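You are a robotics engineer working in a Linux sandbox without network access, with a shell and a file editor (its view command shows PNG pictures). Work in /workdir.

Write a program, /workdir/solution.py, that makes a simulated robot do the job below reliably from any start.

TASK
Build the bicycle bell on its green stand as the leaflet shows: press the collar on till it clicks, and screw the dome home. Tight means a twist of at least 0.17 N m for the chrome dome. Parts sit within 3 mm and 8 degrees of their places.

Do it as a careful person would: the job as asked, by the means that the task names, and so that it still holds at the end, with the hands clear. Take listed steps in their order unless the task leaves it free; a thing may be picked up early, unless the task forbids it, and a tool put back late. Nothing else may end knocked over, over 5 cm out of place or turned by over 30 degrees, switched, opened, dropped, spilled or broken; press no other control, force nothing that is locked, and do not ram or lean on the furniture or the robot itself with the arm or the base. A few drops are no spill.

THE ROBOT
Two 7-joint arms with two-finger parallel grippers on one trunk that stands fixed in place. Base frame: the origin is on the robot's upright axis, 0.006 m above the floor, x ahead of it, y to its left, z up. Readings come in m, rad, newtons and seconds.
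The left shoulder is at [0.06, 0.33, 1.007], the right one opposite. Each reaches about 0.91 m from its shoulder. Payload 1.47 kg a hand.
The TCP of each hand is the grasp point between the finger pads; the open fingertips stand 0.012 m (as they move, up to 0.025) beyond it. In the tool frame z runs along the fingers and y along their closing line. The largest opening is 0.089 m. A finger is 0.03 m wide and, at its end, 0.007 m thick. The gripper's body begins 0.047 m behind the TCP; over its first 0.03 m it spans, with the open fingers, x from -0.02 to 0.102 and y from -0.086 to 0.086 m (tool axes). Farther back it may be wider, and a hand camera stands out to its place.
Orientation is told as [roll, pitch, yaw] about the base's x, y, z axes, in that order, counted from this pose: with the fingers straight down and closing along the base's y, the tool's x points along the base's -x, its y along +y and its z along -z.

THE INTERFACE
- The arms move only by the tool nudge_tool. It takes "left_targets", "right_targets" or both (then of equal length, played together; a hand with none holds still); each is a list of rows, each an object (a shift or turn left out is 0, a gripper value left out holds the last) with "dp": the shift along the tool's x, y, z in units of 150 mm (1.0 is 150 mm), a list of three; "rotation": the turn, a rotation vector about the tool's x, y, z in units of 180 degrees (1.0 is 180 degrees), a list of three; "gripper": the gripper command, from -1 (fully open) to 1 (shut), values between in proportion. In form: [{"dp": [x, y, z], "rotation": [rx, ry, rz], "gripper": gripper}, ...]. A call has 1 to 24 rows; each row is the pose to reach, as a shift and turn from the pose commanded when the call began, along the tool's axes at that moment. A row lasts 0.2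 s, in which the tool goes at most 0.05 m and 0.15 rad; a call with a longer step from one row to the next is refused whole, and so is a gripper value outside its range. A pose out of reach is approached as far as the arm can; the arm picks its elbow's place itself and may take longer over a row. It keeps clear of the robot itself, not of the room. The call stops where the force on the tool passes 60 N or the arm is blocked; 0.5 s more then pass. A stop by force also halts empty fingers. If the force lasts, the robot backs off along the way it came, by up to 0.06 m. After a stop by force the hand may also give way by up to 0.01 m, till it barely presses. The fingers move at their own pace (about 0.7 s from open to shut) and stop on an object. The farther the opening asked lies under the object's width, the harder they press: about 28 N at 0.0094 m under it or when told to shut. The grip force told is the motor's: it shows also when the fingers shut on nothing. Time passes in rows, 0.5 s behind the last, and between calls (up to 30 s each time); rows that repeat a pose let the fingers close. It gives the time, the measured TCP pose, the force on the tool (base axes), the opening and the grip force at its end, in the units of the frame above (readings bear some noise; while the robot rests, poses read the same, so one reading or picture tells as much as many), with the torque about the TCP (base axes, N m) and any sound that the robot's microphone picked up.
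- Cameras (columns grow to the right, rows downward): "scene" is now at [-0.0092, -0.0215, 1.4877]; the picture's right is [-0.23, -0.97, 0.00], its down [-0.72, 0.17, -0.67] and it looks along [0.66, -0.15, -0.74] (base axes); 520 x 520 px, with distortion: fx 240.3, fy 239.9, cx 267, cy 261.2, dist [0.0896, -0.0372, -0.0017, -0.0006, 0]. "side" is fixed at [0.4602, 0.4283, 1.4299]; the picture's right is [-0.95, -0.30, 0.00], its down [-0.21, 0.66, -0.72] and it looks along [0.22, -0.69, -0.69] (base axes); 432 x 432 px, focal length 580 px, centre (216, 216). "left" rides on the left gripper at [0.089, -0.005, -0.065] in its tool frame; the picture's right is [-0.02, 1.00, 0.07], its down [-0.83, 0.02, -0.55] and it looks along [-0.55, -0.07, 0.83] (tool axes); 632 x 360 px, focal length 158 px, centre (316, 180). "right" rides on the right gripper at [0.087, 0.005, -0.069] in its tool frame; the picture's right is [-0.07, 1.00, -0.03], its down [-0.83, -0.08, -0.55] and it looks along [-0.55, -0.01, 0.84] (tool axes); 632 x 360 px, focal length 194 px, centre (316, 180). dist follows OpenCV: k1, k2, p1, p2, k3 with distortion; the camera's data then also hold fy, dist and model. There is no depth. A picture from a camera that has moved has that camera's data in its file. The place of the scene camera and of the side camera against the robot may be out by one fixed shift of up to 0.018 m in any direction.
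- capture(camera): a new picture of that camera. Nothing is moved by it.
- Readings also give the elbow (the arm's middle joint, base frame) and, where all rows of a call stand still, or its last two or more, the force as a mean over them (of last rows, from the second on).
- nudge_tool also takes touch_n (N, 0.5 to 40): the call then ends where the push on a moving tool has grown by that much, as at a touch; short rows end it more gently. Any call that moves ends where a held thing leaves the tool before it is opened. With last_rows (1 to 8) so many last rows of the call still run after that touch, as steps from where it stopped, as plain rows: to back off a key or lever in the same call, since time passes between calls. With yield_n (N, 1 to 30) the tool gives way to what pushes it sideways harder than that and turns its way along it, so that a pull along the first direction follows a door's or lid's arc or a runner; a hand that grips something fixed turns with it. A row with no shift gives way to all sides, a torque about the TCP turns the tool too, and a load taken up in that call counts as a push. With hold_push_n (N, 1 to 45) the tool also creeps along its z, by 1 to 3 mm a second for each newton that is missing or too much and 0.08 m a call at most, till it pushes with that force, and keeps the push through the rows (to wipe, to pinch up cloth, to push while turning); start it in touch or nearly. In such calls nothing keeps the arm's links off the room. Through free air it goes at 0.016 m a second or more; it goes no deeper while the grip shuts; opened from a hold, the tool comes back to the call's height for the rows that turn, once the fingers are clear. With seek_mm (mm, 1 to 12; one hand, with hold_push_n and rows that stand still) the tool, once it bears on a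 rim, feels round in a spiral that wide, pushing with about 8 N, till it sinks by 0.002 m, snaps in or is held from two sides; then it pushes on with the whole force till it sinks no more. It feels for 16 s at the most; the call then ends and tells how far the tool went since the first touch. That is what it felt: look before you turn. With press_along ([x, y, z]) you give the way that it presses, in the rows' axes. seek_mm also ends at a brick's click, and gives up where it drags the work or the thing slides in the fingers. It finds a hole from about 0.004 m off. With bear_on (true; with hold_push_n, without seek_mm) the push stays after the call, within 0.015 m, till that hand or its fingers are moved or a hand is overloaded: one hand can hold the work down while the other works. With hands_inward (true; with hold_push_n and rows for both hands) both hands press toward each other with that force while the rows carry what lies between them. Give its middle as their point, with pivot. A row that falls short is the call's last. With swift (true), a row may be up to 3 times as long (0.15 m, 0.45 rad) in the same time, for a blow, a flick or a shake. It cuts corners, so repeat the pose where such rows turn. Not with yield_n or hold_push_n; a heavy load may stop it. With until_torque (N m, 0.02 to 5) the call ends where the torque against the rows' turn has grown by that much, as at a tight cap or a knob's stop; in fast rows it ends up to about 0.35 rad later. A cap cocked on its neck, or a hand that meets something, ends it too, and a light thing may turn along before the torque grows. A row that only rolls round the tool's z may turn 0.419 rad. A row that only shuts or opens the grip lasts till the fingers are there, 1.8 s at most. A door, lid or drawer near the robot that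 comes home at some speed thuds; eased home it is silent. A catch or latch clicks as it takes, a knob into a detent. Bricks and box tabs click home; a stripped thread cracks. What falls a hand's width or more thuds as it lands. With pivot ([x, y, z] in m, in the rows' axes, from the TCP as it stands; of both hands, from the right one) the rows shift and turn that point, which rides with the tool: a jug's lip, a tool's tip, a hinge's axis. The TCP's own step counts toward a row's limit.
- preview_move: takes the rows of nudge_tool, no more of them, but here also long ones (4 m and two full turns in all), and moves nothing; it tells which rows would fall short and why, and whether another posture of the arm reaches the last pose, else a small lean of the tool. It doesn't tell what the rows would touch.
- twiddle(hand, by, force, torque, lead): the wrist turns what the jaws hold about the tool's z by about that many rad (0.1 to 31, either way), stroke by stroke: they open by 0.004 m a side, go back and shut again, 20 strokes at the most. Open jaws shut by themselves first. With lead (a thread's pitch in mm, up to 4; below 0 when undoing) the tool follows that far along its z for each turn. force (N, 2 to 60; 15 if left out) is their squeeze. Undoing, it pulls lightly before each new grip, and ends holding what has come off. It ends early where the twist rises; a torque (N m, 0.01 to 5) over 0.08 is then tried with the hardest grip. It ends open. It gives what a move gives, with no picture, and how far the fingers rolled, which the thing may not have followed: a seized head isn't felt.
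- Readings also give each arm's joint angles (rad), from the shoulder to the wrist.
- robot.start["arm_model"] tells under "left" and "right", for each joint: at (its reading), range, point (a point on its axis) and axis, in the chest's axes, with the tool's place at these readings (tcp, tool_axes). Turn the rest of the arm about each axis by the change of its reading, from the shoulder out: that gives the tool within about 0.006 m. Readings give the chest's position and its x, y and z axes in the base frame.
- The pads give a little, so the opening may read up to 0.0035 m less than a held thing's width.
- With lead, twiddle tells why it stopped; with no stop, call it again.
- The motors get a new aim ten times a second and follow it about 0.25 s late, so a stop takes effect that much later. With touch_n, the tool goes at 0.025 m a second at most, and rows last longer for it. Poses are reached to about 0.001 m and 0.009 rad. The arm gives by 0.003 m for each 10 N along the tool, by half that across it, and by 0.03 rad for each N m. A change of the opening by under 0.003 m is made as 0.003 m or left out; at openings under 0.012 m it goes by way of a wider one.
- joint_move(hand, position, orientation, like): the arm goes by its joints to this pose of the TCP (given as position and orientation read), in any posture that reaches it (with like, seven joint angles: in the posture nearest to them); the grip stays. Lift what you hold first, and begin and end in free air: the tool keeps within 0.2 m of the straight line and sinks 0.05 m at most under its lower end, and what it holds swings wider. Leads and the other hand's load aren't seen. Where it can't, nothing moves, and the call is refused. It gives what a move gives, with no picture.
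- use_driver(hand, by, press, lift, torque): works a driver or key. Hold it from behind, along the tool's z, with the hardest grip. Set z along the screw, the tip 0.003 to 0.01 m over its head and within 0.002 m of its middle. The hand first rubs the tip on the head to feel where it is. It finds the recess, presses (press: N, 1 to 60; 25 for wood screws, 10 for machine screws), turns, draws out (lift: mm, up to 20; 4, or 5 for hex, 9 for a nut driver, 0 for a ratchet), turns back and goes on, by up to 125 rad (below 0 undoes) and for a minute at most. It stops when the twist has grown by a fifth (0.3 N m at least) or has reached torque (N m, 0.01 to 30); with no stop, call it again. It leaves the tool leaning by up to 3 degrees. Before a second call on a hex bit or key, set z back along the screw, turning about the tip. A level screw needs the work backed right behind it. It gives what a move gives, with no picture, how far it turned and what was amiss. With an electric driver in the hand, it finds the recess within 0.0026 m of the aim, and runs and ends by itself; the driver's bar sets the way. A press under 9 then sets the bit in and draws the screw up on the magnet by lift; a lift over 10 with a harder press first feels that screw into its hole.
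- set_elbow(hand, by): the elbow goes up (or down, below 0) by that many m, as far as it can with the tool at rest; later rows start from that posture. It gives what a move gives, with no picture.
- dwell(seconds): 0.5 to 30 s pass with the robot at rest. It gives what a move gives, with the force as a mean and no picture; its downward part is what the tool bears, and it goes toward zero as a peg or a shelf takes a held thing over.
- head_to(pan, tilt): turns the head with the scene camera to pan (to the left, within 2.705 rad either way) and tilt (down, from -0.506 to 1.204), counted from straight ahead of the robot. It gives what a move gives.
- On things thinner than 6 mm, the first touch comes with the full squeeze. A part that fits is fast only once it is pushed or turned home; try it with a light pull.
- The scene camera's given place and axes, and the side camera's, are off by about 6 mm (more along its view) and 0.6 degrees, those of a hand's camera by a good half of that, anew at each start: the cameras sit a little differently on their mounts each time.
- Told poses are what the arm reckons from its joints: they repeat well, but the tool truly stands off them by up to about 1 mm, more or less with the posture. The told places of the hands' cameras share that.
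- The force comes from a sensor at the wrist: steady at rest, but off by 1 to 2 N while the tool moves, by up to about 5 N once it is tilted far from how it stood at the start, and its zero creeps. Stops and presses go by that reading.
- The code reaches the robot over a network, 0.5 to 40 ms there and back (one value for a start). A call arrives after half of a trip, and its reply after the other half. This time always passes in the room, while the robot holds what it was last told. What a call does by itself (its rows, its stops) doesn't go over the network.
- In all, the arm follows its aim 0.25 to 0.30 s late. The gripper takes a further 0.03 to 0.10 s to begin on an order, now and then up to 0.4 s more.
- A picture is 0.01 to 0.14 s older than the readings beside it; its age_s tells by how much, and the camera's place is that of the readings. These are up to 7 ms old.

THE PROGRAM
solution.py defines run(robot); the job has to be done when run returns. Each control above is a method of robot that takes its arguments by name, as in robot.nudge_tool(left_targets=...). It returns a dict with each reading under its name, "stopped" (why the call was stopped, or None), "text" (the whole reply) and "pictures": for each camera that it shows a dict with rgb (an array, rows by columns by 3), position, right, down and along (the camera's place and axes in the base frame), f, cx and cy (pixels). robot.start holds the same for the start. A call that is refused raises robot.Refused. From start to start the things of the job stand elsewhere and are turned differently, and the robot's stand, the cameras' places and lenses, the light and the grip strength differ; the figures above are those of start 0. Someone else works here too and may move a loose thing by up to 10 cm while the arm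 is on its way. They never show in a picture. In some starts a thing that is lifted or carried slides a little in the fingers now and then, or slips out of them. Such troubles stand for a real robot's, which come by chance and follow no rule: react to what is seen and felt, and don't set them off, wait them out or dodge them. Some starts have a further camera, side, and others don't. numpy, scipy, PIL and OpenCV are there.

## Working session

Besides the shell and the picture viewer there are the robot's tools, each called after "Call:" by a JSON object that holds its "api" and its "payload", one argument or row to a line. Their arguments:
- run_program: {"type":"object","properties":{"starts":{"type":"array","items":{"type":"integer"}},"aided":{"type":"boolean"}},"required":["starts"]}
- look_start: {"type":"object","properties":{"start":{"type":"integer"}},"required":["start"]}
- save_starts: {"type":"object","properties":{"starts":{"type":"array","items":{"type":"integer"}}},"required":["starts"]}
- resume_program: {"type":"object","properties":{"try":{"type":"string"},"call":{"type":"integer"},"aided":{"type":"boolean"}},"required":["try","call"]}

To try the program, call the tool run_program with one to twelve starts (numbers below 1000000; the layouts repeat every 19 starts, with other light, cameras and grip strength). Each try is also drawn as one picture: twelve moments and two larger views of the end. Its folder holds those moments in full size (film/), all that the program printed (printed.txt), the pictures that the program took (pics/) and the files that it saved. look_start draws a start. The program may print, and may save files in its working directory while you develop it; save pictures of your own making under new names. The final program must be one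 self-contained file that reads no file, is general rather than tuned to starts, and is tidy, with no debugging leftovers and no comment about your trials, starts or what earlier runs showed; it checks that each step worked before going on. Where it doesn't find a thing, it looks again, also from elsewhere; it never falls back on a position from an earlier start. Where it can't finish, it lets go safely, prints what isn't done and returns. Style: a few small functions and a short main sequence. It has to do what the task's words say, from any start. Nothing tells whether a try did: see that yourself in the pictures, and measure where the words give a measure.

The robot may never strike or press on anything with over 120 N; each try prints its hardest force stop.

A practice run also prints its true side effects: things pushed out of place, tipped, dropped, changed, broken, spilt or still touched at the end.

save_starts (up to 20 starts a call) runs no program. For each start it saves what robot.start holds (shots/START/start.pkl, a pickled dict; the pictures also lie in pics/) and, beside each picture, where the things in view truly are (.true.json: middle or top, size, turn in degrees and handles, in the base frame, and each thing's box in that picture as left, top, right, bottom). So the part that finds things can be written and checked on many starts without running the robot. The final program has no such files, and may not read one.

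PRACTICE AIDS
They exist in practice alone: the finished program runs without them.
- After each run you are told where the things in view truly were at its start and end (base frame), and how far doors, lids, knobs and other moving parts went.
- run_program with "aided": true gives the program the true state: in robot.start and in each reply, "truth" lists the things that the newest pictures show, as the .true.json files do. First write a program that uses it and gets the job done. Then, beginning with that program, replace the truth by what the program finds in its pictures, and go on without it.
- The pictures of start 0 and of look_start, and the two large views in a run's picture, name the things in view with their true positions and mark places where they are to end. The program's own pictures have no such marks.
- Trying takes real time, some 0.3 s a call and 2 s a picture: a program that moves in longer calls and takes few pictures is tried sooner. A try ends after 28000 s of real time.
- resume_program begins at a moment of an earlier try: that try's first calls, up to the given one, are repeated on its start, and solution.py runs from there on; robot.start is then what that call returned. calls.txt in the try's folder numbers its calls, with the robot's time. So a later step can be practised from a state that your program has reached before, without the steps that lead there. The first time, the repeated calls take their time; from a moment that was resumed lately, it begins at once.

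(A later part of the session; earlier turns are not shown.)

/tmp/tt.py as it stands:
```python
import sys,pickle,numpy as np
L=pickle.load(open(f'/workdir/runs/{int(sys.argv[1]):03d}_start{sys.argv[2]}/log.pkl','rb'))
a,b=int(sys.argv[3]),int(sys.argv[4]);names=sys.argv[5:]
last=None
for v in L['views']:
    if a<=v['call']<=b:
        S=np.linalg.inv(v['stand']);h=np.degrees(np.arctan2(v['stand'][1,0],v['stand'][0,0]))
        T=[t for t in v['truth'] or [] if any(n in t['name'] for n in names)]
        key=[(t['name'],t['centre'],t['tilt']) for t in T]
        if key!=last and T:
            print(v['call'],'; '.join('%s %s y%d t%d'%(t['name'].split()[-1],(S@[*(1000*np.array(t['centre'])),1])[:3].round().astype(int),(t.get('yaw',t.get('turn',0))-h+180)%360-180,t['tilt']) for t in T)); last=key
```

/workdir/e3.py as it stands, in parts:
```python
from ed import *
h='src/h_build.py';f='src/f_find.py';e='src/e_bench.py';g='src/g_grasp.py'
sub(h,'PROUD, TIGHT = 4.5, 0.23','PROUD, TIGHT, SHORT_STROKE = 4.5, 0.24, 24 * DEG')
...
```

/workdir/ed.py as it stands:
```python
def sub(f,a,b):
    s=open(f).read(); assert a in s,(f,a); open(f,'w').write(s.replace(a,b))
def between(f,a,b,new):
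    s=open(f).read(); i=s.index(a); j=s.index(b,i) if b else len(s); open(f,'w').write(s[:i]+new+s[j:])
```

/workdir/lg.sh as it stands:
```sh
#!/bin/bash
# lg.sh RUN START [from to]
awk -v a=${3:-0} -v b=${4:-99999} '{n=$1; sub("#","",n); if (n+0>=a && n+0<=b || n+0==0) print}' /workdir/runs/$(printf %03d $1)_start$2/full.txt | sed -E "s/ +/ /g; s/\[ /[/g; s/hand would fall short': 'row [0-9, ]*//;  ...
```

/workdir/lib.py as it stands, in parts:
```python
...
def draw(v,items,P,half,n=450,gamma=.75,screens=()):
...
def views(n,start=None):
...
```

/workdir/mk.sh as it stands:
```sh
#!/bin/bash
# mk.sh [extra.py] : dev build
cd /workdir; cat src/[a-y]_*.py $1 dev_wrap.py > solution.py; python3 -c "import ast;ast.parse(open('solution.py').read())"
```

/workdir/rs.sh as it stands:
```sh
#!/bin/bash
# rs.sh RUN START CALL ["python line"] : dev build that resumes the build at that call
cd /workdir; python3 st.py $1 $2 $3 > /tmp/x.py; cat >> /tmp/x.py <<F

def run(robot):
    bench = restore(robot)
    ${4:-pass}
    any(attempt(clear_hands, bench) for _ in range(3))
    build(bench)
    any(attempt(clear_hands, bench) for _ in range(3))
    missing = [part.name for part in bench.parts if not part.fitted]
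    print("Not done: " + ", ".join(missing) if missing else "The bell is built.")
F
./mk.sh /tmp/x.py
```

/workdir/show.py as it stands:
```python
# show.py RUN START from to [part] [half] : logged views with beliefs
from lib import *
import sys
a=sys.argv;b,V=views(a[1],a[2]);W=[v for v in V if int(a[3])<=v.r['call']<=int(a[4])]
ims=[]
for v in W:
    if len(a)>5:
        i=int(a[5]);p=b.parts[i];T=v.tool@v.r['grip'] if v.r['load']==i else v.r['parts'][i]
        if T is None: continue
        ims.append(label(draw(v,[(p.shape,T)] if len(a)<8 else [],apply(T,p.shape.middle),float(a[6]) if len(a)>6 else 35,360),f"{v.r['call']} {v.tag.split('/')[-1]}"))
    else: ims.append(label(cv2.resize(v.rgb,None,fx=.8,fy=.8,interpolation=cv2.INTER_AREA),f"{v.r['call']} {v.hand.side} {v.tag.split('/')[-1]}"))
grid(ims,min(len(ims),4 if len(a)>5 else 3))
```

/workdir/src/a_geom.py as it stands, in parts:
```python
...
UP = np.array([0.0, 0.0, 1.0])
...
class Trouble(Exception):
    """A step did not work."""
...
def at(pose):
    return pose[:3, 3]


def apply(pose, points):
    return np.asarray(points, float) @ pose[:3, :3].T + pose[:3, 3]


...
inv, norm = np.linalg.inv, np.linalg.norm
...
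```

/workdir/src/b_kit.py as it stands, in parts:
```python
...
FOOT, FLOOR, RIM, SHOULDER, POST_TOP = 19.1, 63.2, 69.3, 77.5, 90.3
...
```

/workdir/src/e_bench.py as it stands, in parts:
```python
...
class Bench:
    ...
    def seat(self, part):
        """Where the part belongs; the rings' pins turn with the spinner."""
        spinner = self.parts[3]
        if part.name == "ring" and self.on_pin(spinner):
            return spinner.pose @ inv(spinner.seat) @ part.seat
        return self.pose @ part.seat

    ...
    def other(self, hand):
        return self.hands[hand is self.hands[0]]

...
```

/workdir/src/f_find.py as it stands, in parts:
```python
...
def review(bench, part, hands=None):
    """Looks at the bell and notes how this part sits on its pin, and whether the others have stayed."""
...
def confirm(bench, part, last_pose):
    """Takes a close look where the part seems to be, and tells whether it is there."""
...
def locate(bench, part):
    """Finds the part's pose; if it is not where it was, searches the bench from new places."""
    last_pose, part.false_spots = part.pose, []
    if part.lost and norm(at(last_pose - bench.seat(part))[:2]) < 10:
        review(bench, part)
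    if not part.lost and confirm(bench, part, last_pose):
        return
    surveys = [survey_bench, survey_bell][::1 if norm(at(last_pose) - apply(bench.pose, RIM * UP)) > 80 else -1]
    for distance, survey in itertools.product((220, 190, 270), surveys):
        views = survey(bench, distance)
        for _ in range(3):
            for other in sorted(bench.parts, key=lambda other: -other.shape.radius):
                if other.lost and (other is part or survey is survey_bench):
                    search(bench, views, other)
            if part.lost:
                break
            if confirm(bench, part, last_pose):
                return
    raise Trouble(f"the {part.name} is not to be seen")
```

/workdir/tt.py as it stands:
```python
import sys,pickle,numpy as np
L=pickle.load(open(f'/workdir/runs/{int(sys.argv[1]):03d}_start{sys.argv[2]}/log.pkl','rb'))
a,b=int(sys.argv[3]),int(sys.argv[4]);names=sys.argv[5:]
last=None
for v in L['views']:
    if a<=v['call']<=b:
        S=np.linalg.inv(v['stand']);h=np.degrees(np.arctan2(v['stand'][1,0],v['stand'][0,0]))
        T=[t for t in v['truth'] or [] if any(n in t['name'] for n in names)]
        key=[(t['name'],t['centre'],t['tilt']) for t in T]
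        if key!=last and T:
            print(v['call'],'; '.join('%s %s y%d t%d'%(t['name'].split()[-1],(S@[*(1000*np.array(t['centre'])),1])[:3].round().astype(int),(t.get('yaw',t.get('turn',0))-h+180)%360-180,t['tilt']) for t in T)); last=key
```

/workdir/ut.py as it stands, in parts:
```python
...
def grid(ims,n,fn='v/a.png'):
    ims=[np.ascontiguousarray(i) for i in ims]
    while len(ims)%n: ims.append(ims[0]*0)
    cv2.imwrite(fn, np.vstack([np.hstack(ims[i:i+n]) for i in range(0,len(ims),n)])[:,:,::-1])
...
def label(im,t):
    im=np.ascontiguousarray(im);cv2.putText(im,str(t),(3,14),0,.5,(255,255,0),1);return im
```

```bash
cd /workdir; W=170 ./lg.sh 33 56 0 260 | grep -v "not to be seen" | head -70; python3 tt.py 33 56 0 4000 striker | head -20
```

```text
#30 stand 0.66 1 [-0.13 -0.11] 0.12
#30 edge -275.0 [0.79 0.06 -0. ] -0.14
#30 search ring [0. 0.21 0.16 0.11] [129.2 -42.7 -0. ] lean 0 | true d [4.1 48.4 7.6] tilt 0
#41 confirm ring 0.14 [129.4 -44.4 -0. ] lean 0 | true d [5.9 48.4 7.6] tilt 0
#41 search ring [0. 0.2 0.14 0.13] [-68.5 -680.5 -760.4] lean 0 | true d [622. -205. 768.1] tilt 0
#53 stand 0.67 1 [0.09 0.02] -0.03
#53 lever 0.4 0.56 True
#53 spinner -0.1 0.47 True
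#53 search ring [0. 0.15 0.11 0.14] [-68.5 -680.5 -760.4] lean 0 | true d [622. -205. 768.1] tilt 0
#72 stand 0.65 1 [-0.19 0.03] 0.06
#72 edge -274.0 [0.54 0.13 -0. ] -0.17
#72 search ring [0. 0.15 0.12 0.06] [-68.4 -680.5 -760.4] lean 0 | true d [622. -205. 768.1] tilt 0
#87 stand 0.72 1 [0.18 0.09] -0.18
#87 lever 0.59 0.59 True
#87 spinner 0.12 0.47 True
#87 search ring [0. 0.34 0.27 0.11] [-268.7 37.3 -1.5] lean 26 | true d [-59.6 -247. 74.3] tilt 3
#97 confirm ring 0.09 [-275.3 36.9 6.2] lean 114 | true d [-59.8 -251. 69.1] tilt 3
#97 search ring [0. 0.34 0.14 0.16] [-272.7 -118.5 -9.3] lean 26 | true d [95.3 -264.7 82.1] tilt 3
#107 confirm ring 0.07 [-269.7 -117.3 -4.6] lean 107 | true d [94.4 -258.9 79.7] tilt 3
#107 search ring [0. 0.15 0.2 0.23] [-291.2 -90.1 6.9] lean 145 | true d [65.6 -278.8 69.2] tilt 3
#117 confirm ring 0.04 [-272.1 -71.4 -7.1] lean 62 | true d [48.3 -257.4 80.7] tilt 3
#137 stand 0.69 1 [0.16 -0.27] 0.07
#137 edge -275.0 [0.88 -0.04 -0. ] -0.1
#137 search ring [0. 0.24 0.17 0.13] [-269.7 -69.2 -6.9] lean 54 | true d [46. -257.6 80.3] tilt 3
#147 confirm ring 0.11 [-268.5 -69.1 -6.2] lean 76 | true d [45.9 -256.8 80.3] tilt 3
#147 search ring [0. 0.22 0.16 0.08] [-266.9 -102.5 -6.7] lean 56 | true d [79.4 -257.9 80.2] tilt 3
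#156 confirm ring 0.1 [-267.4 -69.2 -5.3] lean 87 | true d [46.1 -255.8 79.7] tilt 3
#156 search ring [0. 0.19 0.07 0.15] [-68.3 -680.7 -760.4] lean 0 | true d [622. -205. 768.1] tilt 0
#170 stand 0.67 1 [-0.12 -0.12] -0.03
#170 lever 0.43 0.57 True
#170 spinner -0.01 0.51 True
#170 search ring [0. 0.25 0.19 0.21] [-268.6 -38.8 -6.2] lean 59 | true d [16. -254. 79.8] tilt 3
#180 confirm ring 0.1 [-268.5 -46.5 -5.3] lean 96 | true d [23.4 -254.9 80. ] tilt 3
#180 search ring [0. 0.27 0.32 0.12] [-269.8 -96.6 -8. ] lean 36 | true d [73.3 -259.7 80.9] tilt 3
#189 confirm ring 0.09 [-267.9 -68.9 -5.4] lean 88 | true d [45.8 -256.2 79.8] tilt 3
#189 search ring [0. 0.22 0.13 0.1 ] [-269.7 -9.7 -5.6] lean 73 | true d [-12.5 -252.5 79.5] tilt 3
#198 confirm ring 0.14 [-268.3 -53. -5.4] lean 92 | true d [29.9 -255.2 80. ] tilt 3
#223 stand 0.65 1 [-0.05 0.17] 0.33
#223 edge -274.0 [0.74 -0.05 -0. ] -0.38
#223 search ring [0. 0.2 0.15 0.12] [-68.4 -680.5 -760.4] lean 0 | true d [622. -205. 768.1] tilt 0
#237 stand 0.68 1 [0.12 0.06] -0.2
#237 lever 0.33 0.57 True
#237 spinner -0.35 0.46 True
#237 search ring [0.27 0. 0.27 0.13] [123.5 -39.3 4.3] lean 54 | true d [1.2 44.3 4.1] tilt 0
#246 confirm ring 0.13 [129.2 -44.5 -0. ] lean 0 | true d [6.1 48.2 7.6] tilt 0
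#246 search ring [0. 0.33 0.16 0.26] [-271.9 -117.8 -9.4] lean 27 | true d [94.6 -263.7 82.2] tilt 3
#257 confirm ring 0.08 [-265.8 -115.3 -5.9] lean 70 | true d [92.5 -258.3 79.8] tilt 3
#257 search ring [0. 0.21 0.25 0.11] [-293.8 -94.5 4.9] lean 52 | true d [68.2 -283.5 68.5] tilt 3
Not done: ring, ring, collar, dome
14 ring [ 82 -43  10] y173 t0
20 ring [ 82 -43  10] y173 t0; ring [-18   0  75] y-5 t3
37 ring [ 81 -43  10] y172 t0
44 ring [ 81 -43  10] y172 t0; ring [-18   0  75] y-6 t3
56 ring [ 81 -43  10] y172 t0
62 ring [ 81 -43  10] y172 t0; ring [-18   0  75] y-6 t3
87 ring [-18   0  75] y-6 t3
107 ring [ 82 -43  10] y173 t0; ring [-18   0  75] y-5 t3
113 ring [-18   0  75] y-5 t3
124 ring [ 82 -43  10] y173 t0
127 ring [ 82 -43  10] y173 t0; ring [-18   0  75] y-5 t3
207 ring [ 81 -43  10] y173 t0
213 ring [ 81 -43  10] y173 t0; ring [-18   0  75] y-5 t3
240 ring [ 81 -43  10] y172 t0
276 ring [ 81 -43  10] y172 t0; ring [-18   0  75] y-6 t3
301 ring [-18  -1  75] y-6 t3
317 ring [ 82 -43  10] y173 t0; ring [-18   0  75] y-5 t3
326 ring [-18   0  75] y-5 t3
338 ring [ 82 -43  10] y173 t0
341 ring [ 82 -43  10] y173 t0; ring [-18   0  75] y-5 t3
```

```bash
cd /workdir && python3 - <<'E'
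from ed import *
f='src/f_find.py'
between(f,'''    if part.lost and norm(at(last_pose - bench.seat(part))[:2]) < 10:''','''    for distance, survey in''','''    near_bell = norm(at(last_pose) - apply(bench.pose, RIM * UP)) < 80
    if part.lost and near_bell:
        review(bench, part)
    if not part.lost and confirm(bench, part, last_pose):
        return
    surveys = [survey_bell, survey_bench] if near_bell else [survey_bench, survey_bell]
''')
sub(f,'''    raise Trouble(f"the {part.name} is not to be seen")''','''    part.goes += 5
    raise Trouble(f"the {part.name} is not to be seen")''')
E
./rs.sh 29 56 443 "h = bench.hands[1]; h.rest(); T = shift(*apply(bench.pose, (11, -12, 105)) - at(h.pose)) @ h.pose; h.glide(above(h.pose, 70), above(T, 20), T); h.set_jaws(20); r = bench.parts[4]; r.lost = True; r.pose = bench.pose @ shift(11, -12, 80); r.goes = 6; h.glide(above(T, 40))"
```

```text
(no output)
```

Call:
{"api": "resume_program", "payload": {
  "try": "029_start56",
  "call": 443,
  "aided": true
}}

```text
start 56: the program ran to its end; ended at 911 s after 4 calls; force stops 0; side effects: none; picture: runs/034_start56/film.png
truly, at the start (base frame, m): thumb lever middle [0.642, 0.073, 0.77], turned -108.0 degrees; lever spring middle [0.713, -0.048, 0.77], turned 57.0 degrees; cog middle [0.641, -0.042, 0.77], turned 92.0 degrees; spinner middle [0.564, 0.091, 0.758], turned -119.0 degrees; striker ring middle [0.622, -0.205, 0.77], turned 78.0 degrees; striker ring middle [0.618, -0.253, 0.77], turned -92.0 degrees; collar middle [0.696, -0.226, 0.764], turned -86.0 degrees; chrome dome middle [0.675, -0.393, 0.759], turned 3.0 degrees; bell base middle [0.671, -0.127, 0.803], turned -95.0 degrees; bicycle bell board middle [0.667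, -0.127, 0.76], turned -95.0 degrees; black lock nut middle [0.605, 0.184, 0.768], turned -91.0 degrees; hub cone middle [0.663, 0.183, 0.77], turned -91.0 degrees; snap ring middle [0.655, 0.255, 0.769], turned -91.0 degrees
truly, at the end (base frame, m): thumb lever middle [0.651, -0.116, 0.83], turned -95.0 degrees; lever spring middle [0.654, -0.124, 0.826], turned 117.0 degrees; cog middle [0.671, -0.14, 0.825], turned 76.0 degrees; spinner middle [0.672, -0.127, 0.83], turned 86.0 degrees; striker ring middle [0.622, -0.205, 0.77], turned 78.0 degrees; striker ring middle [0.659, -0.147, 0.828], turned -73.0 degrees; collar middle [0.696, -0.226, 0.764], turned -86.0 degrees; chrome dome middle [0.675, -0.393, 0.759], turned 3.0 degrees; bell base middle [0.671, -0.127, 0.803], turned -95.0 degrees; bicycle bell board middle [0.667, -0.127, 0.76], turned -95.0 degrees; leaflet middle [0.883, -0.111, 0.883], turned -93.0 degrees; black lock nut middle [0.605, 0.184, 0.768], turned -91.0 degrees; hub cone middle [0.663, 0.183, 0.77], turned -91.0 degrees; snap ring middle [0.655, 0.255, 0.769], turned -91.0 degrees; hub sprocket middle [0.64, 0.343, 0.769], turned -91.0 degrees; driver middle [0.733, 0.191, 0.771], turned -91.0 degrees
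    raise Trouble(f"the {self.side} hand did not get through ({self.reply['stopped'] or 'out of reach'})")
<run_path>.Trouble: the right hand did not get through (stopped in row 12 (right hand): the held thing left the tool; the commanded pose is now the measured one)
```

```bash
cd /workdir; cat runs/034_start56/full.txt | cut -c1-200 | tail -12; tail -6 runs/034_start56/calls.txt; grep -n "near_bell" src/f_find.py
```

```text
   #4 nudge_tool stopped in row 12 (right hand): the held thing left the tool; the commanded pose is now th {} 
Traceback (most recent call last):
  File "solution.py", line 1915, in run
    try: _run(Spy(robot))
         ~~~~^^^^^^^^^^^^
  File "solution.py", line 1858, in run
    h = bench.hands[1]; h.rest(); T = shift(*apply(bench.pose, (11, -12, 105)) - at(h.pose)) @ h.pose; h.glide(above(h.pose, 70), above(T, 20), T); h.set_jaws(20); r = bench.parts[4]; r.lost = True; r
                                                                                                       ~~~~~~~^^^^^^^^^^^^^^^^^^^^^^^^^^^^^^^^^^^^
  File "solution.py", line 566, in glide
    raise Trouble(f"the {self.side} hand did not get through ({self.reply['stopped'] or 'out of reach'})")
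<run_path>.Trouble: the right hand did not get through (stopped in row 12 (right hand): the held thing left the tool; the commanded pose is now the measured one)
442 902.5 s nudge_tool
443 904.7 s nudge_tool
444 906.1 s dwell
445 907.1 s dwell
446 908.3 s dwell
447 910.9 s nudge_tool
362:    near_bell = norm(at(last_pose) - apply(bench.pose, RIM * UP)) < 80
363:    if part.lost and near_bell:
367:    surveys = [survey_bell, survey_bench] if near_bell else [survey_bench, survey_bell]
```

```bash
cd /workdir && ./rs.sh 29 56 443 "h = bench.hands[1]; h.rest(); T = shift(*apply(bench.pose, (11, -12, 105)) - at(h.pose)) @ h.pose; attempt(lambda b: h.glide(above(h.pose, 70), above(T, 20), T), bench); h.set_jaws(20); r = bench.parts[4]; r.lost = True; r.pose = bench.pose @ shift(11, -12, 80); r.goes = 8; h.glide(above(h.pose, 40))"
```

```text
(no output)
```

Call:
{"api": "resume_program", "payload": {
  "try": "029_start56",
  "call": 443,
  "aided": true
}}

```text
start 56: the program ran to its end; ended at 3232 s after 1206 calls; force stops 1, the hardest at 60 N; side effects: none; picture: runs/035_start56/film.png
truly, at the start (base frame, m): thumb lever middle [0.642, 0.073, 0.77], turned -108.0 degrees; lever spring middle [0.713, -0.048, 0.77], turned 57.0 degrees; cog middle [0.641, -0.042, 0.77], turned 92.0 degrees; spinner middle [0.564, 0.091, 0.758], turned -119.0 degrees; striker ring middle [0.622, -0.205, 0.77], turned 78.0 degrees; striker ring middle [0.618, -0.253, 0.77], turned -92.0 degrees; collar middle [0.696, -0.226, 0.764], turned -86.0 degrees; chrome dome middle [0.675, -0.393, 0.759], turned 3.0 degrees; bell base middle [0.671, -0.127, 0.803], turned -95.0 degrees; bicycle bell board middle [0.667, -0.127, 0.76], turned -95.0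 degrees; black lock nut middle [0.605, 0.184, 0.768], turned -91.0 degrees; hub cone middle [0.663, 0.183, 0.77], turned -91.0 degrees; snap ring middle [0.655, 0.255, 0.769], turned -91.0 degrees
truly, at the end (base frame, m): thumb lever middle [0.654, -0.128, 0.832], turned -93.0 degrees; cog middle [0.686, -0.152, 0.826], turned -57.0 degrees; spinner middle [0.739, -0.091, 0.767], turned 17.0 degrees; collar middle [0.697, -0.226, 0.764], turned -86.0 degrees; chrome dome middle [0.675, -0.393, 0.759], turned 3.0 degrees; lock washer middle [0.596, 0.238, 0.769], turned -91.0 degrees; black lock nut middle [0.605, 0.184, 0.768], turned -91.0 degrees; hub cone middle [0.663, 0.183, 0.77], turned -91.0 degrees; snap ring middle [0.655, 0.255, 0.769], turned -91.0 degrees; hub sprocket middle [0.64, 0.343, 0.769], turned -91.0 degrees; driver middle [0.733, 0.191, 0.771], turned -91.0 degrees; ball cage middle [0.737, 0.27, 0.77], turned -91.0 degrees; ball ring middle [0.736, 0.353, 0.766], turned -91.0 degrees; axle stand middle [0.708, 0.451, 0.821], turned -91.0 degrees; hub gear board middle [0.68, 0.448, 0.761], turned -91.0 degrees; bell base middle [0.675, -0.139, 0.803], turned -93.0 degrees
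Trouble: the jaws closed to 4 mm on a part of 17 mm
Trouble: the ring cannot be taken where it lies
Trouble: the stand has been moved
Trouble: the ring is not on its pin
Not done: ring, ring, collar, dome
```

```bash
cd /workdir; W=150 ./lg.sh 35 56 | grep -v -E "stand 0|hover|closed|lifted|in hand|held|touch \{|  *(lever|spinner|ring) -?[0-9.]+ [0-9.]+ True" | head -90
```

```text
#23 review ring [0.04 0.04 0.03] [0.43 -0.2 -0.71] 0.22 [-17.2 -0.4 72.2] lean 1 | true d [-17. -26.7 -10.6] tilt 150
#35 search ring [0.51] [10.7 -15.2 61.5] lean 0 | true d [0.3 -0.2 0.2] tilt 150
#44 confirm ring 0.54 [10.7 -15.4 61.4] lean 0 | true d [0.4 -0.2 0.2] tilt 150
#45 plan spinner right interim w 43.9 57.9 tilt [-0. -0.] ends 0 at [-122. -14. 0.] yaw 120 grip [-0. 0. 33.] room 0.95
#62 set down -0.36 [0.4 -0.3 0.8]
#75 confirm ring 0.58 [10.6 -15.3 61.4] lean 0 | true d [0.3 -0.3 0.2] tilt 150
#76 plan cog right interim w 17.03 31.03 tilt [35. 30.] ends 6 at [143. -1. 0.] yaw 105 grip [-20. 0. 29.] room 0.9
 #86 nudge_tool row 2: the force on the tool passed its limit at 60 N (the reading {} 
#105 confirm ring 0.57 [10.9 -16.2 61.4] lean 0 | true d [0.3 -0. -1.8] tilt 180
#106 plan cog right interim w 17.03 31.03 tilt [35. 30.] ends 6 at [143. -1. 0.] yaw 105 grip [-20. -0. 29.] room 0.82
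#124 set down 0.17 [0.6 -0.4 0.8]
#137 confirm ring 0.56 [11.3 -15.1 64.6] lean 176 | true d [0.1 0.4 -1.1] tilt 180
#138 plan spring right interim w 10.78 24.78 tilt [-7. -7.] ends 0 at [105. -15. -0.] yaw 45 grip [10. -0. 28.] room 0.86
#154 set down 0.13 [1.1 -0.2 1.3]
#166 confirm ring 0.44 [10.4 -15.5 61.4] lean 0 | true d [0.5 -0.5 -1.8] tilt 180
#167 plan lever right interim w 14.57 28.57 tilt [-0. -0.] ends 0 at [-41. -68. 0.] yaw 180 grip [-30. 0. 37.] room 4
#183 set down 0.27 [0.8 -0.1 3.8]
#196 confirm ring 0.62 [9.9 -14.5 59.8] lean 0 | true d [0.4 0.1 -0.1] tilt 180
Trouble: the ring cannot be taken where it lies
#212 review ring [0. 0. 0.] [-1.2 -0.07 3.29] 0.01 [-17.8 1.3 76.8] lean 0 | true d [-17.7 -26.2 -17.2] tilt 180
#224 search ring [0.63] [80.8 -43.4 7.8] lean 0 | true d [0.5 0.2 -0.1] tilt 0
#234 confirm ring 0.62 [80.9 -43.5 7.8] lean 0 | true d [0.7 0.2 -0.2] tilt 0
#235 plan ring right interim w 12.68 26.68 tilt [-0. -0.] ends 0 at [123. 3. -0.] yaw 107 grip [-0. 0. 26.] room 2.35
#252 set down 0.0 [1.2 -0.4 1.8]
#274 edge -275.0 [0.47 -0.66 -0. ] 1.63
#274 search dome [0.63] [263.1 26.5 -11.5] lean 0 | true d [0.1 -0. -0.6] tilt 0
#274 search lever [0.66] [-40.5 -66.5 -0.2] lean 0 | true d [0.5 2.6 -0.2] tilt 0
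#274 search spinner [0.69] [-123.5 -13.4 -0.1] lean 0 | true d [0.5 0.4 -0.3] tilt 0
#274 search cog [0.69] [150. 2.8 -0. ] lean 0 | true d [0.7 0.2 -0.2] tilt 0
#274 search collar [0.61] [95.4 32.8 -0. ] lean 0 | true d [-0.1 0.4 -0. ] tilt 0
#274 search spring [0.58] [102.4 -15.5 -0. ] lean 0 | true d [0.7 0.1 -0.2] tilt 0
#274 search ring [0.22 0.24 0.13 0.09] [129.3 -43. -0. ] lean 0 | true d [43.4 2.5 -0.4] tilt 0
#285 confirm lever 0.73 [-40.5 -67.1 -0. ] lean 0 | true d [1. 2.5 -0.3] tilt 0
#286 plan lever right FIT w 2.03 16.03 tilt [-0. -0.] ends 0 at [-2. -17. 60.] yaw 126 grip [0. 30. 31.] room 4
#308 lowered [0.22 0.46 2.66] [1.2 -0.8 2.3]
#321 review lever [0.63 0.58 0.54 0.37 0.21] [0.22 0.04 2.05] 0.29 [-2.8 -16.3 61.8] lean 5 | true d [-0.9 3.4 0.3] tilt 7
#330 confirm lever 0.64 [-2.9 -16.3 62.7] lean 7 | true d [-1. 2.9 -0.3] tilt 7
#331 plan lever right FIT w 2.03 11.03 tilt [-3. -0.] ends 0 at [-2. -17. 60.] yaw 126 grip [0. 30. 31.] room 2.62
#354 lowered [0.13 0.52 3.03] [1.3 -0.4 2.6]
#367 review lever [0.63 0.59 0.54 0.41 0.23] [0.17 0.14 2.36] 0.1 [-3. -16.3 62.1] lean 5 | true d [-0.8 3.4 -0. ] tilt 7
#376 confirm lever 0.65 [-2.8 -16.2 62.1] lean 6 | true d [-0.8 3.2 0.2] tilt 7
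#377 plan lever right FIT w 2.03 7.03 tilt [-1. -0.] ends 0 at [-2. -17. 60.] yaw 126 grip [0. 30. 31.] room 2.46
#400 lowered [0.07 0.62 1.65] [-0.1 -1. 6.4]
#413 review lever [0.63 0.59 0.54 0.39 0.25] [0.21 0.14 2.44] -0.11 [-2.8 -16.3 62.2] lean 5 | true d [-0.9 2.5 -0.1] tilt 7
#422 confirm lever 0.65 [-2.6 -16.2 62.1] lean 5 | true d [-0.9 2.6 0.1] tilt 7
#423 plan lever right FIT w 2.03 7.03 tilt [-1. -0.] ends 0 at [-2. -17. 60.] yaw 126 grip [0. 30. 31.] room 2.46
#445 blocked [0.6 0.17 8.21] [0.8 -0.6 1.9]
#446 lowered [0. 0.57 1.81] [1.6 -0.8 3.2]
#459 review lever [0.6 0.56 0.52 0.39 0.21] [0.23 0.14 2.3 ] -1.53 [-2.6 -16.1 62.1] lean 5 | true d [-0. 2.7 0. ] tilt 7
#468 confirm lever 0.66 [-2.6 -16.2 61.9] lean 6 | true d [0. 2.4 0.4] tilt 7
#469 plan lever right FIT w 2.03 7.03 tilt [-1. -0.] ends 0 at [-2. -17. 60.] yaw 126 grip [0. 30. 31.] room 2.46
#491 lowered [-0.03 0.45 2.45] [1.4 -0.9 2.2]
#504 review lever [0.61 0.57 0.52 0.41 0.24] [0.2 0.13 2.15] 0.26 [-2.6 -16.2 61.9] lean 5 | true d [-0.9 2.7 0.2] tilt 6
#513 confirm lever 0.66 [-2.7 -16.2 62.1] lean 6 | true d [-1. 2.4 0.1] tilt 6
#514 plan lever right FIT w 2.03 11.03 tilt [-2. -0.] ends 0 at [-2. -17. 60.] yaw 126 grip [0. 30. 31.] room 2.56
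#537 lowered [-0.3 0.55 2.01] [-0.5 -1.3 5.8]
#551 review lever [0.63 0.59 0.55 0.41 0.21] [0.22 0.08 2.22] 0.02 [-2.6 -16. 62. ] lean 5 | true d [-1. 2.7 0.1] tilt 6
#560 confirm lever 0.65 [-2.5 -16. 62.2] lean 6 | true d [-1.1 2.6 -0. ] tilt 6
#561 plan lever right FIT w 2.03 7.03 tilt [-1. -0.] ends 0 at [-2. -17. 60.] yaw 126 grip [0. 30. 31.] room 2.46
#584 lowered [-0.01 0.46 2.37] [1.4 -0.6 2.7]
#597 review lever [0.61 0.58 0.53 0.43 0.24] [0.19 0.12 2.32] 0.01 [-2.4 -16.1 62.1] lean 4 | true d [-0.2 3. -0.1] tilt 6
#606 confirm lever 0.64 [-2.3 -16.1 61.9] lean 7 | true d [0.2 2.7 0.5] tilt 6
#607 plan lever right FIT w 2.03 7.03 tilt [-1. -0.] ends 0 at [-2. -17. 60.] yaw 126 grip [0. 30. 31.] room 2.46
#631 lowered [-0.15 0.2 2.11] [0.8 -0.8 2.7]
#644 review lever [0.63 0.59 0.54 0.4 0.22] [0.21 -0.04 2.07] 0.54 [-2.3 -16.2 61.9] lean 4 | true d [-0. 3. 0.2] tilt 7
#653 confirm lever 0.66 [-2.2 -16.1 62.7] lean 7 | true d [-0.2 2.6 -0.4] tilt 7
#654 plan lever right FIT w 2.03 7.03 tilt [-3. -0.] ends 0 at [-2. -17. 60.] yaw 126 grip [0. 30. 31.] room 2.46
#677 lowered [0.01 0.65 1.65] [0.5 0.6 6.4]
#691 review lever [0.62 0.58 0.53 0.39 0.25] [0.2 0.25 2.25] 0.63 [-2.4 -16. 62. ] lean 5 | true d [-0.8 3.1 0.1] tilt 7
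#700 confirm lever 0.65 [-2.1 -16.1 62.1] lean 6 | true d [-0.7 3.2 0.2] tilt 7
#701 plan lever right FIT w 2.03 7.03 tilt [1. -0.] ends 0 at [-2. -17. 60.] yaw 126 grip [0. 30. 31.] room 2.46
#723 lowered [0.25 0.41 2.32] [1.2 -0.7 2.3]
#736 review lever [0.62 0.58 0.54 0.4 0.23] [0.25 0.09 2.24] -0.29 [-2. -16. 62.] lean 4 | true d [-0.1 3.3 0.1] tilt 6
#745 confirm lever 0.63 [-1.9 -16. 62.1] lean 5 | true d [-0.3 3.2 0.1] tilt 6
#746 plan lever right FIT w 2.03 7.03 tilt [-2. -0.] ends 0 at [-2. -17. 60.] yaw 126 grip [0. 30. 31.] room 2.46
#768 lowered [0.22 0.77 1.52] [-0.6 -0.6 7.1]
#782 review lever [0.61 0.57 0.53 0.38 0.23] [0.24 0.09 2.36] -0.22 [-1.9 -15.8 62.2] lean 5 | true d [-0.2 2.5 -0. ] tilt 6
#791 confirm lever 0.65 [-1.7 -15.8 62. ] lean 6 | true d [-0.3 2.4 0.2] tilt 6
#792 plan lever right FIT w 2.03 7.03 tilt [-2. -0.] ends 0 at [-2. -17. 60.] yaw 126 grip [0. 30. 31.] room 2.46
#814 lowered [0.02 0.69 1.95] [0.5 0.4 5.3]
#827 review lever [0.62 0.58 0.53 0.38 0.25] [0.17 0.07 2.21] -0.11 [-1.9 -15.9 62. ] lean 5 | true d [-1.1 2.4 0.1] tilt 6
#836 confirm lever 0.65 [-1.7 -16. 61.9] lean 5 | true d [-0.9 2.6 0.3] tilt 6
#837 plan lever right FIT w 2.03 7.03 tilt [0. -0.] ends 0 at [-2. -17. 60.] yaw 126 grip [0. 30. 31.] room 2.46
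#860 lowered [0.05 0.25 1.62] [-0.3 -0.8 5.2]
#874 review lever [0.63 0.58 0.53 0.4 0.21] [0.21 0.07 2.02] -0.03 [-1.7 -15.9 61.8] lean 4 | true d [-0.2 2.7 0.3] tilt 6
#883 confirm lever 0.65 [-1.8 -15.9 62. ] lean 5 | true d [-0.3 2.4 0.2] tilt 6
#884 plan lever right FIT w 2.03 11.03 tilt [-2. -0.] ends 0 at [-2. -17. 60.] yaw 126 grip [0. 30. 31.] room 2.54
#907 lowered [0.06 0.86 1.53] [0.5 0.6 5.7]
#920 review lever [0.61 0.57 0.53 0.4 0.25] [0.11 0.07 2. ] 1.32 [-1.8 -15.9 61.8] lean 4 | true d [-0.8 2.8 0.3] tilt 6
#930 confirm spring 0.55 [102.3 -15.1 -0.1] lean 0 | true d [0.3 0. -0.2] tilt 0
```

```bash
cd /workdir && W=260 ./lg.sh 35 56 76 92 | grep -v Trouble; sed -n 524,532p runs/035_start56/calls.txt; python3 tt.py 35 56 60 125 striker cog base; cat t29.py; python3 show.py 35 56 196 196 4 40; python3 - <<'E'
from lib import *
b,V=views(35,56)
ims=[]
for c in (69,75,81,190,193,196):
    v=min(V,key=lambda v:abs(v.r['call']-c)); ims.append(label(draw(v,[],apply(v.r['stand'],(0,0,62)),40,330),str(v.r['call'])))
grid(ims,3)
E
```

```text
#76 plan cog right interim w 17.03 31.03 tilt [35. 30.] ends 6 at [143. -1. 0.] yaw 105 grip [-20. 0. 29.] room 0.9
#80 hover 0.41 True [0.27 1.09 0. ]
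 #86 nudge_tool row 2: the force on the tool passed its limit at 60 N (the reading {} 
#86 closed 4.5 17.03 [0.9 -2.8 5.6]
Not done: ring, ring, collar, dome
524 1079.4 s nudge_tool
525 1081.8 s nudge_tool
526 1083.8 s nudge_tool
527 1085.4 s nudge_tool
528 1086.9 s nudge_tool
529 1088.3 s nudge_tool
530 1089.3 s dwell
531 1090.4 s dwell
532 1092.0 s nudge_tool
68 cog [12  0 65] y172 t0; ring [ 81 -43  10] y172 t0; ring [ 12 -15  64] y49 t150; base [-1 -1 43] y0 t0
80 cog [12  0 65] y172 t0; ring [ 12 -15  64] y49 t150; base [-1 -1 43] y0 t0
99 cog [13 -1 65] y170 t0; ring [ 81 -43  10] y172 t0; ring [ 12 -16  62] y49 t180; base [ 0 -2 43] y0 t0
from lib import *
import sys
import lib;lib.say=lambda *a:None
b,V=state(29,56,454);del V
rng=np.random.default_rng(1)
idx=int(sys.argv[1]);side=len(sys.argv)>2;p=b.parts[idx]
def setk(k):
    for i,q in enumerate(b.parts):
        q.fitted=i<k;q.lost=i>=k and q is not p
        if i<k:q.pose=b.pose@q.seat
    b.ground=Ground(b)
for n in range(16):
    setk(idx)
    while True:
        x,y=rng.uniform(-22,22,2)
        p.pose=b.pose@shift(x,y,FLOOR*b.size)
        if side: p.pose=p.pose@shift(z=p.shape.sparse[:,0].max())@turn(z=rng.uniform(0,6.3))@turn(x=np.pi/2)@shift(*-p.shape.middle)
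        if np.hypot(x,y)<20.5*b.size and gap(p.shape,shift(z=1)@p.pose,b.things(p))>0:break
    out=[]
    for k in range(idx,-1,-1):
        setk(k);t=time.time();pl=choose_plan(b,p)
        out.append(f"{k}:{'-' if not pl else 'F' if pl.fits else 'i%d,o%d'%(lean(pl.pick@DOWN)/DEG,apply(pl.grip,p.shape.middle)[0])}({time.time()-t:.0f}s)")
        if pl:break
    print(round(x),round(y),*out,flush=True)
```

View /workdir/v/a.png

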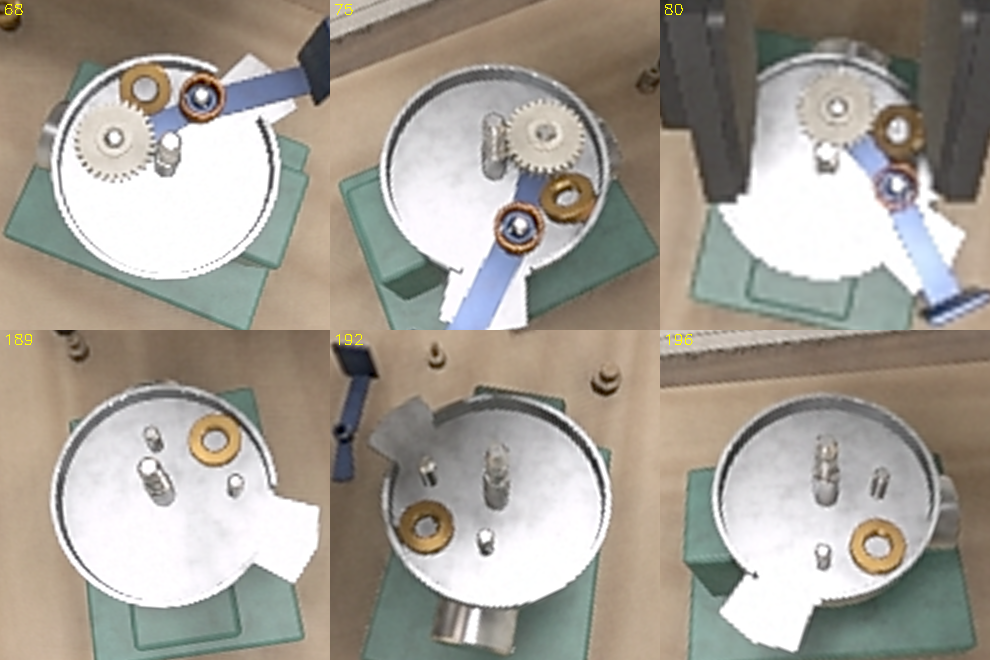

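```bash
cd /workdir && python3 - <<'E'
from ed import *
f='src/f_find.py'
sub(f,'(other is part or survey is survey_bench)','(other.name == part.name or survey is survey_bench)')
E
./mk.sh; rm -rf old/v26; cp -r src old/v26
```

```text
(no output)
```

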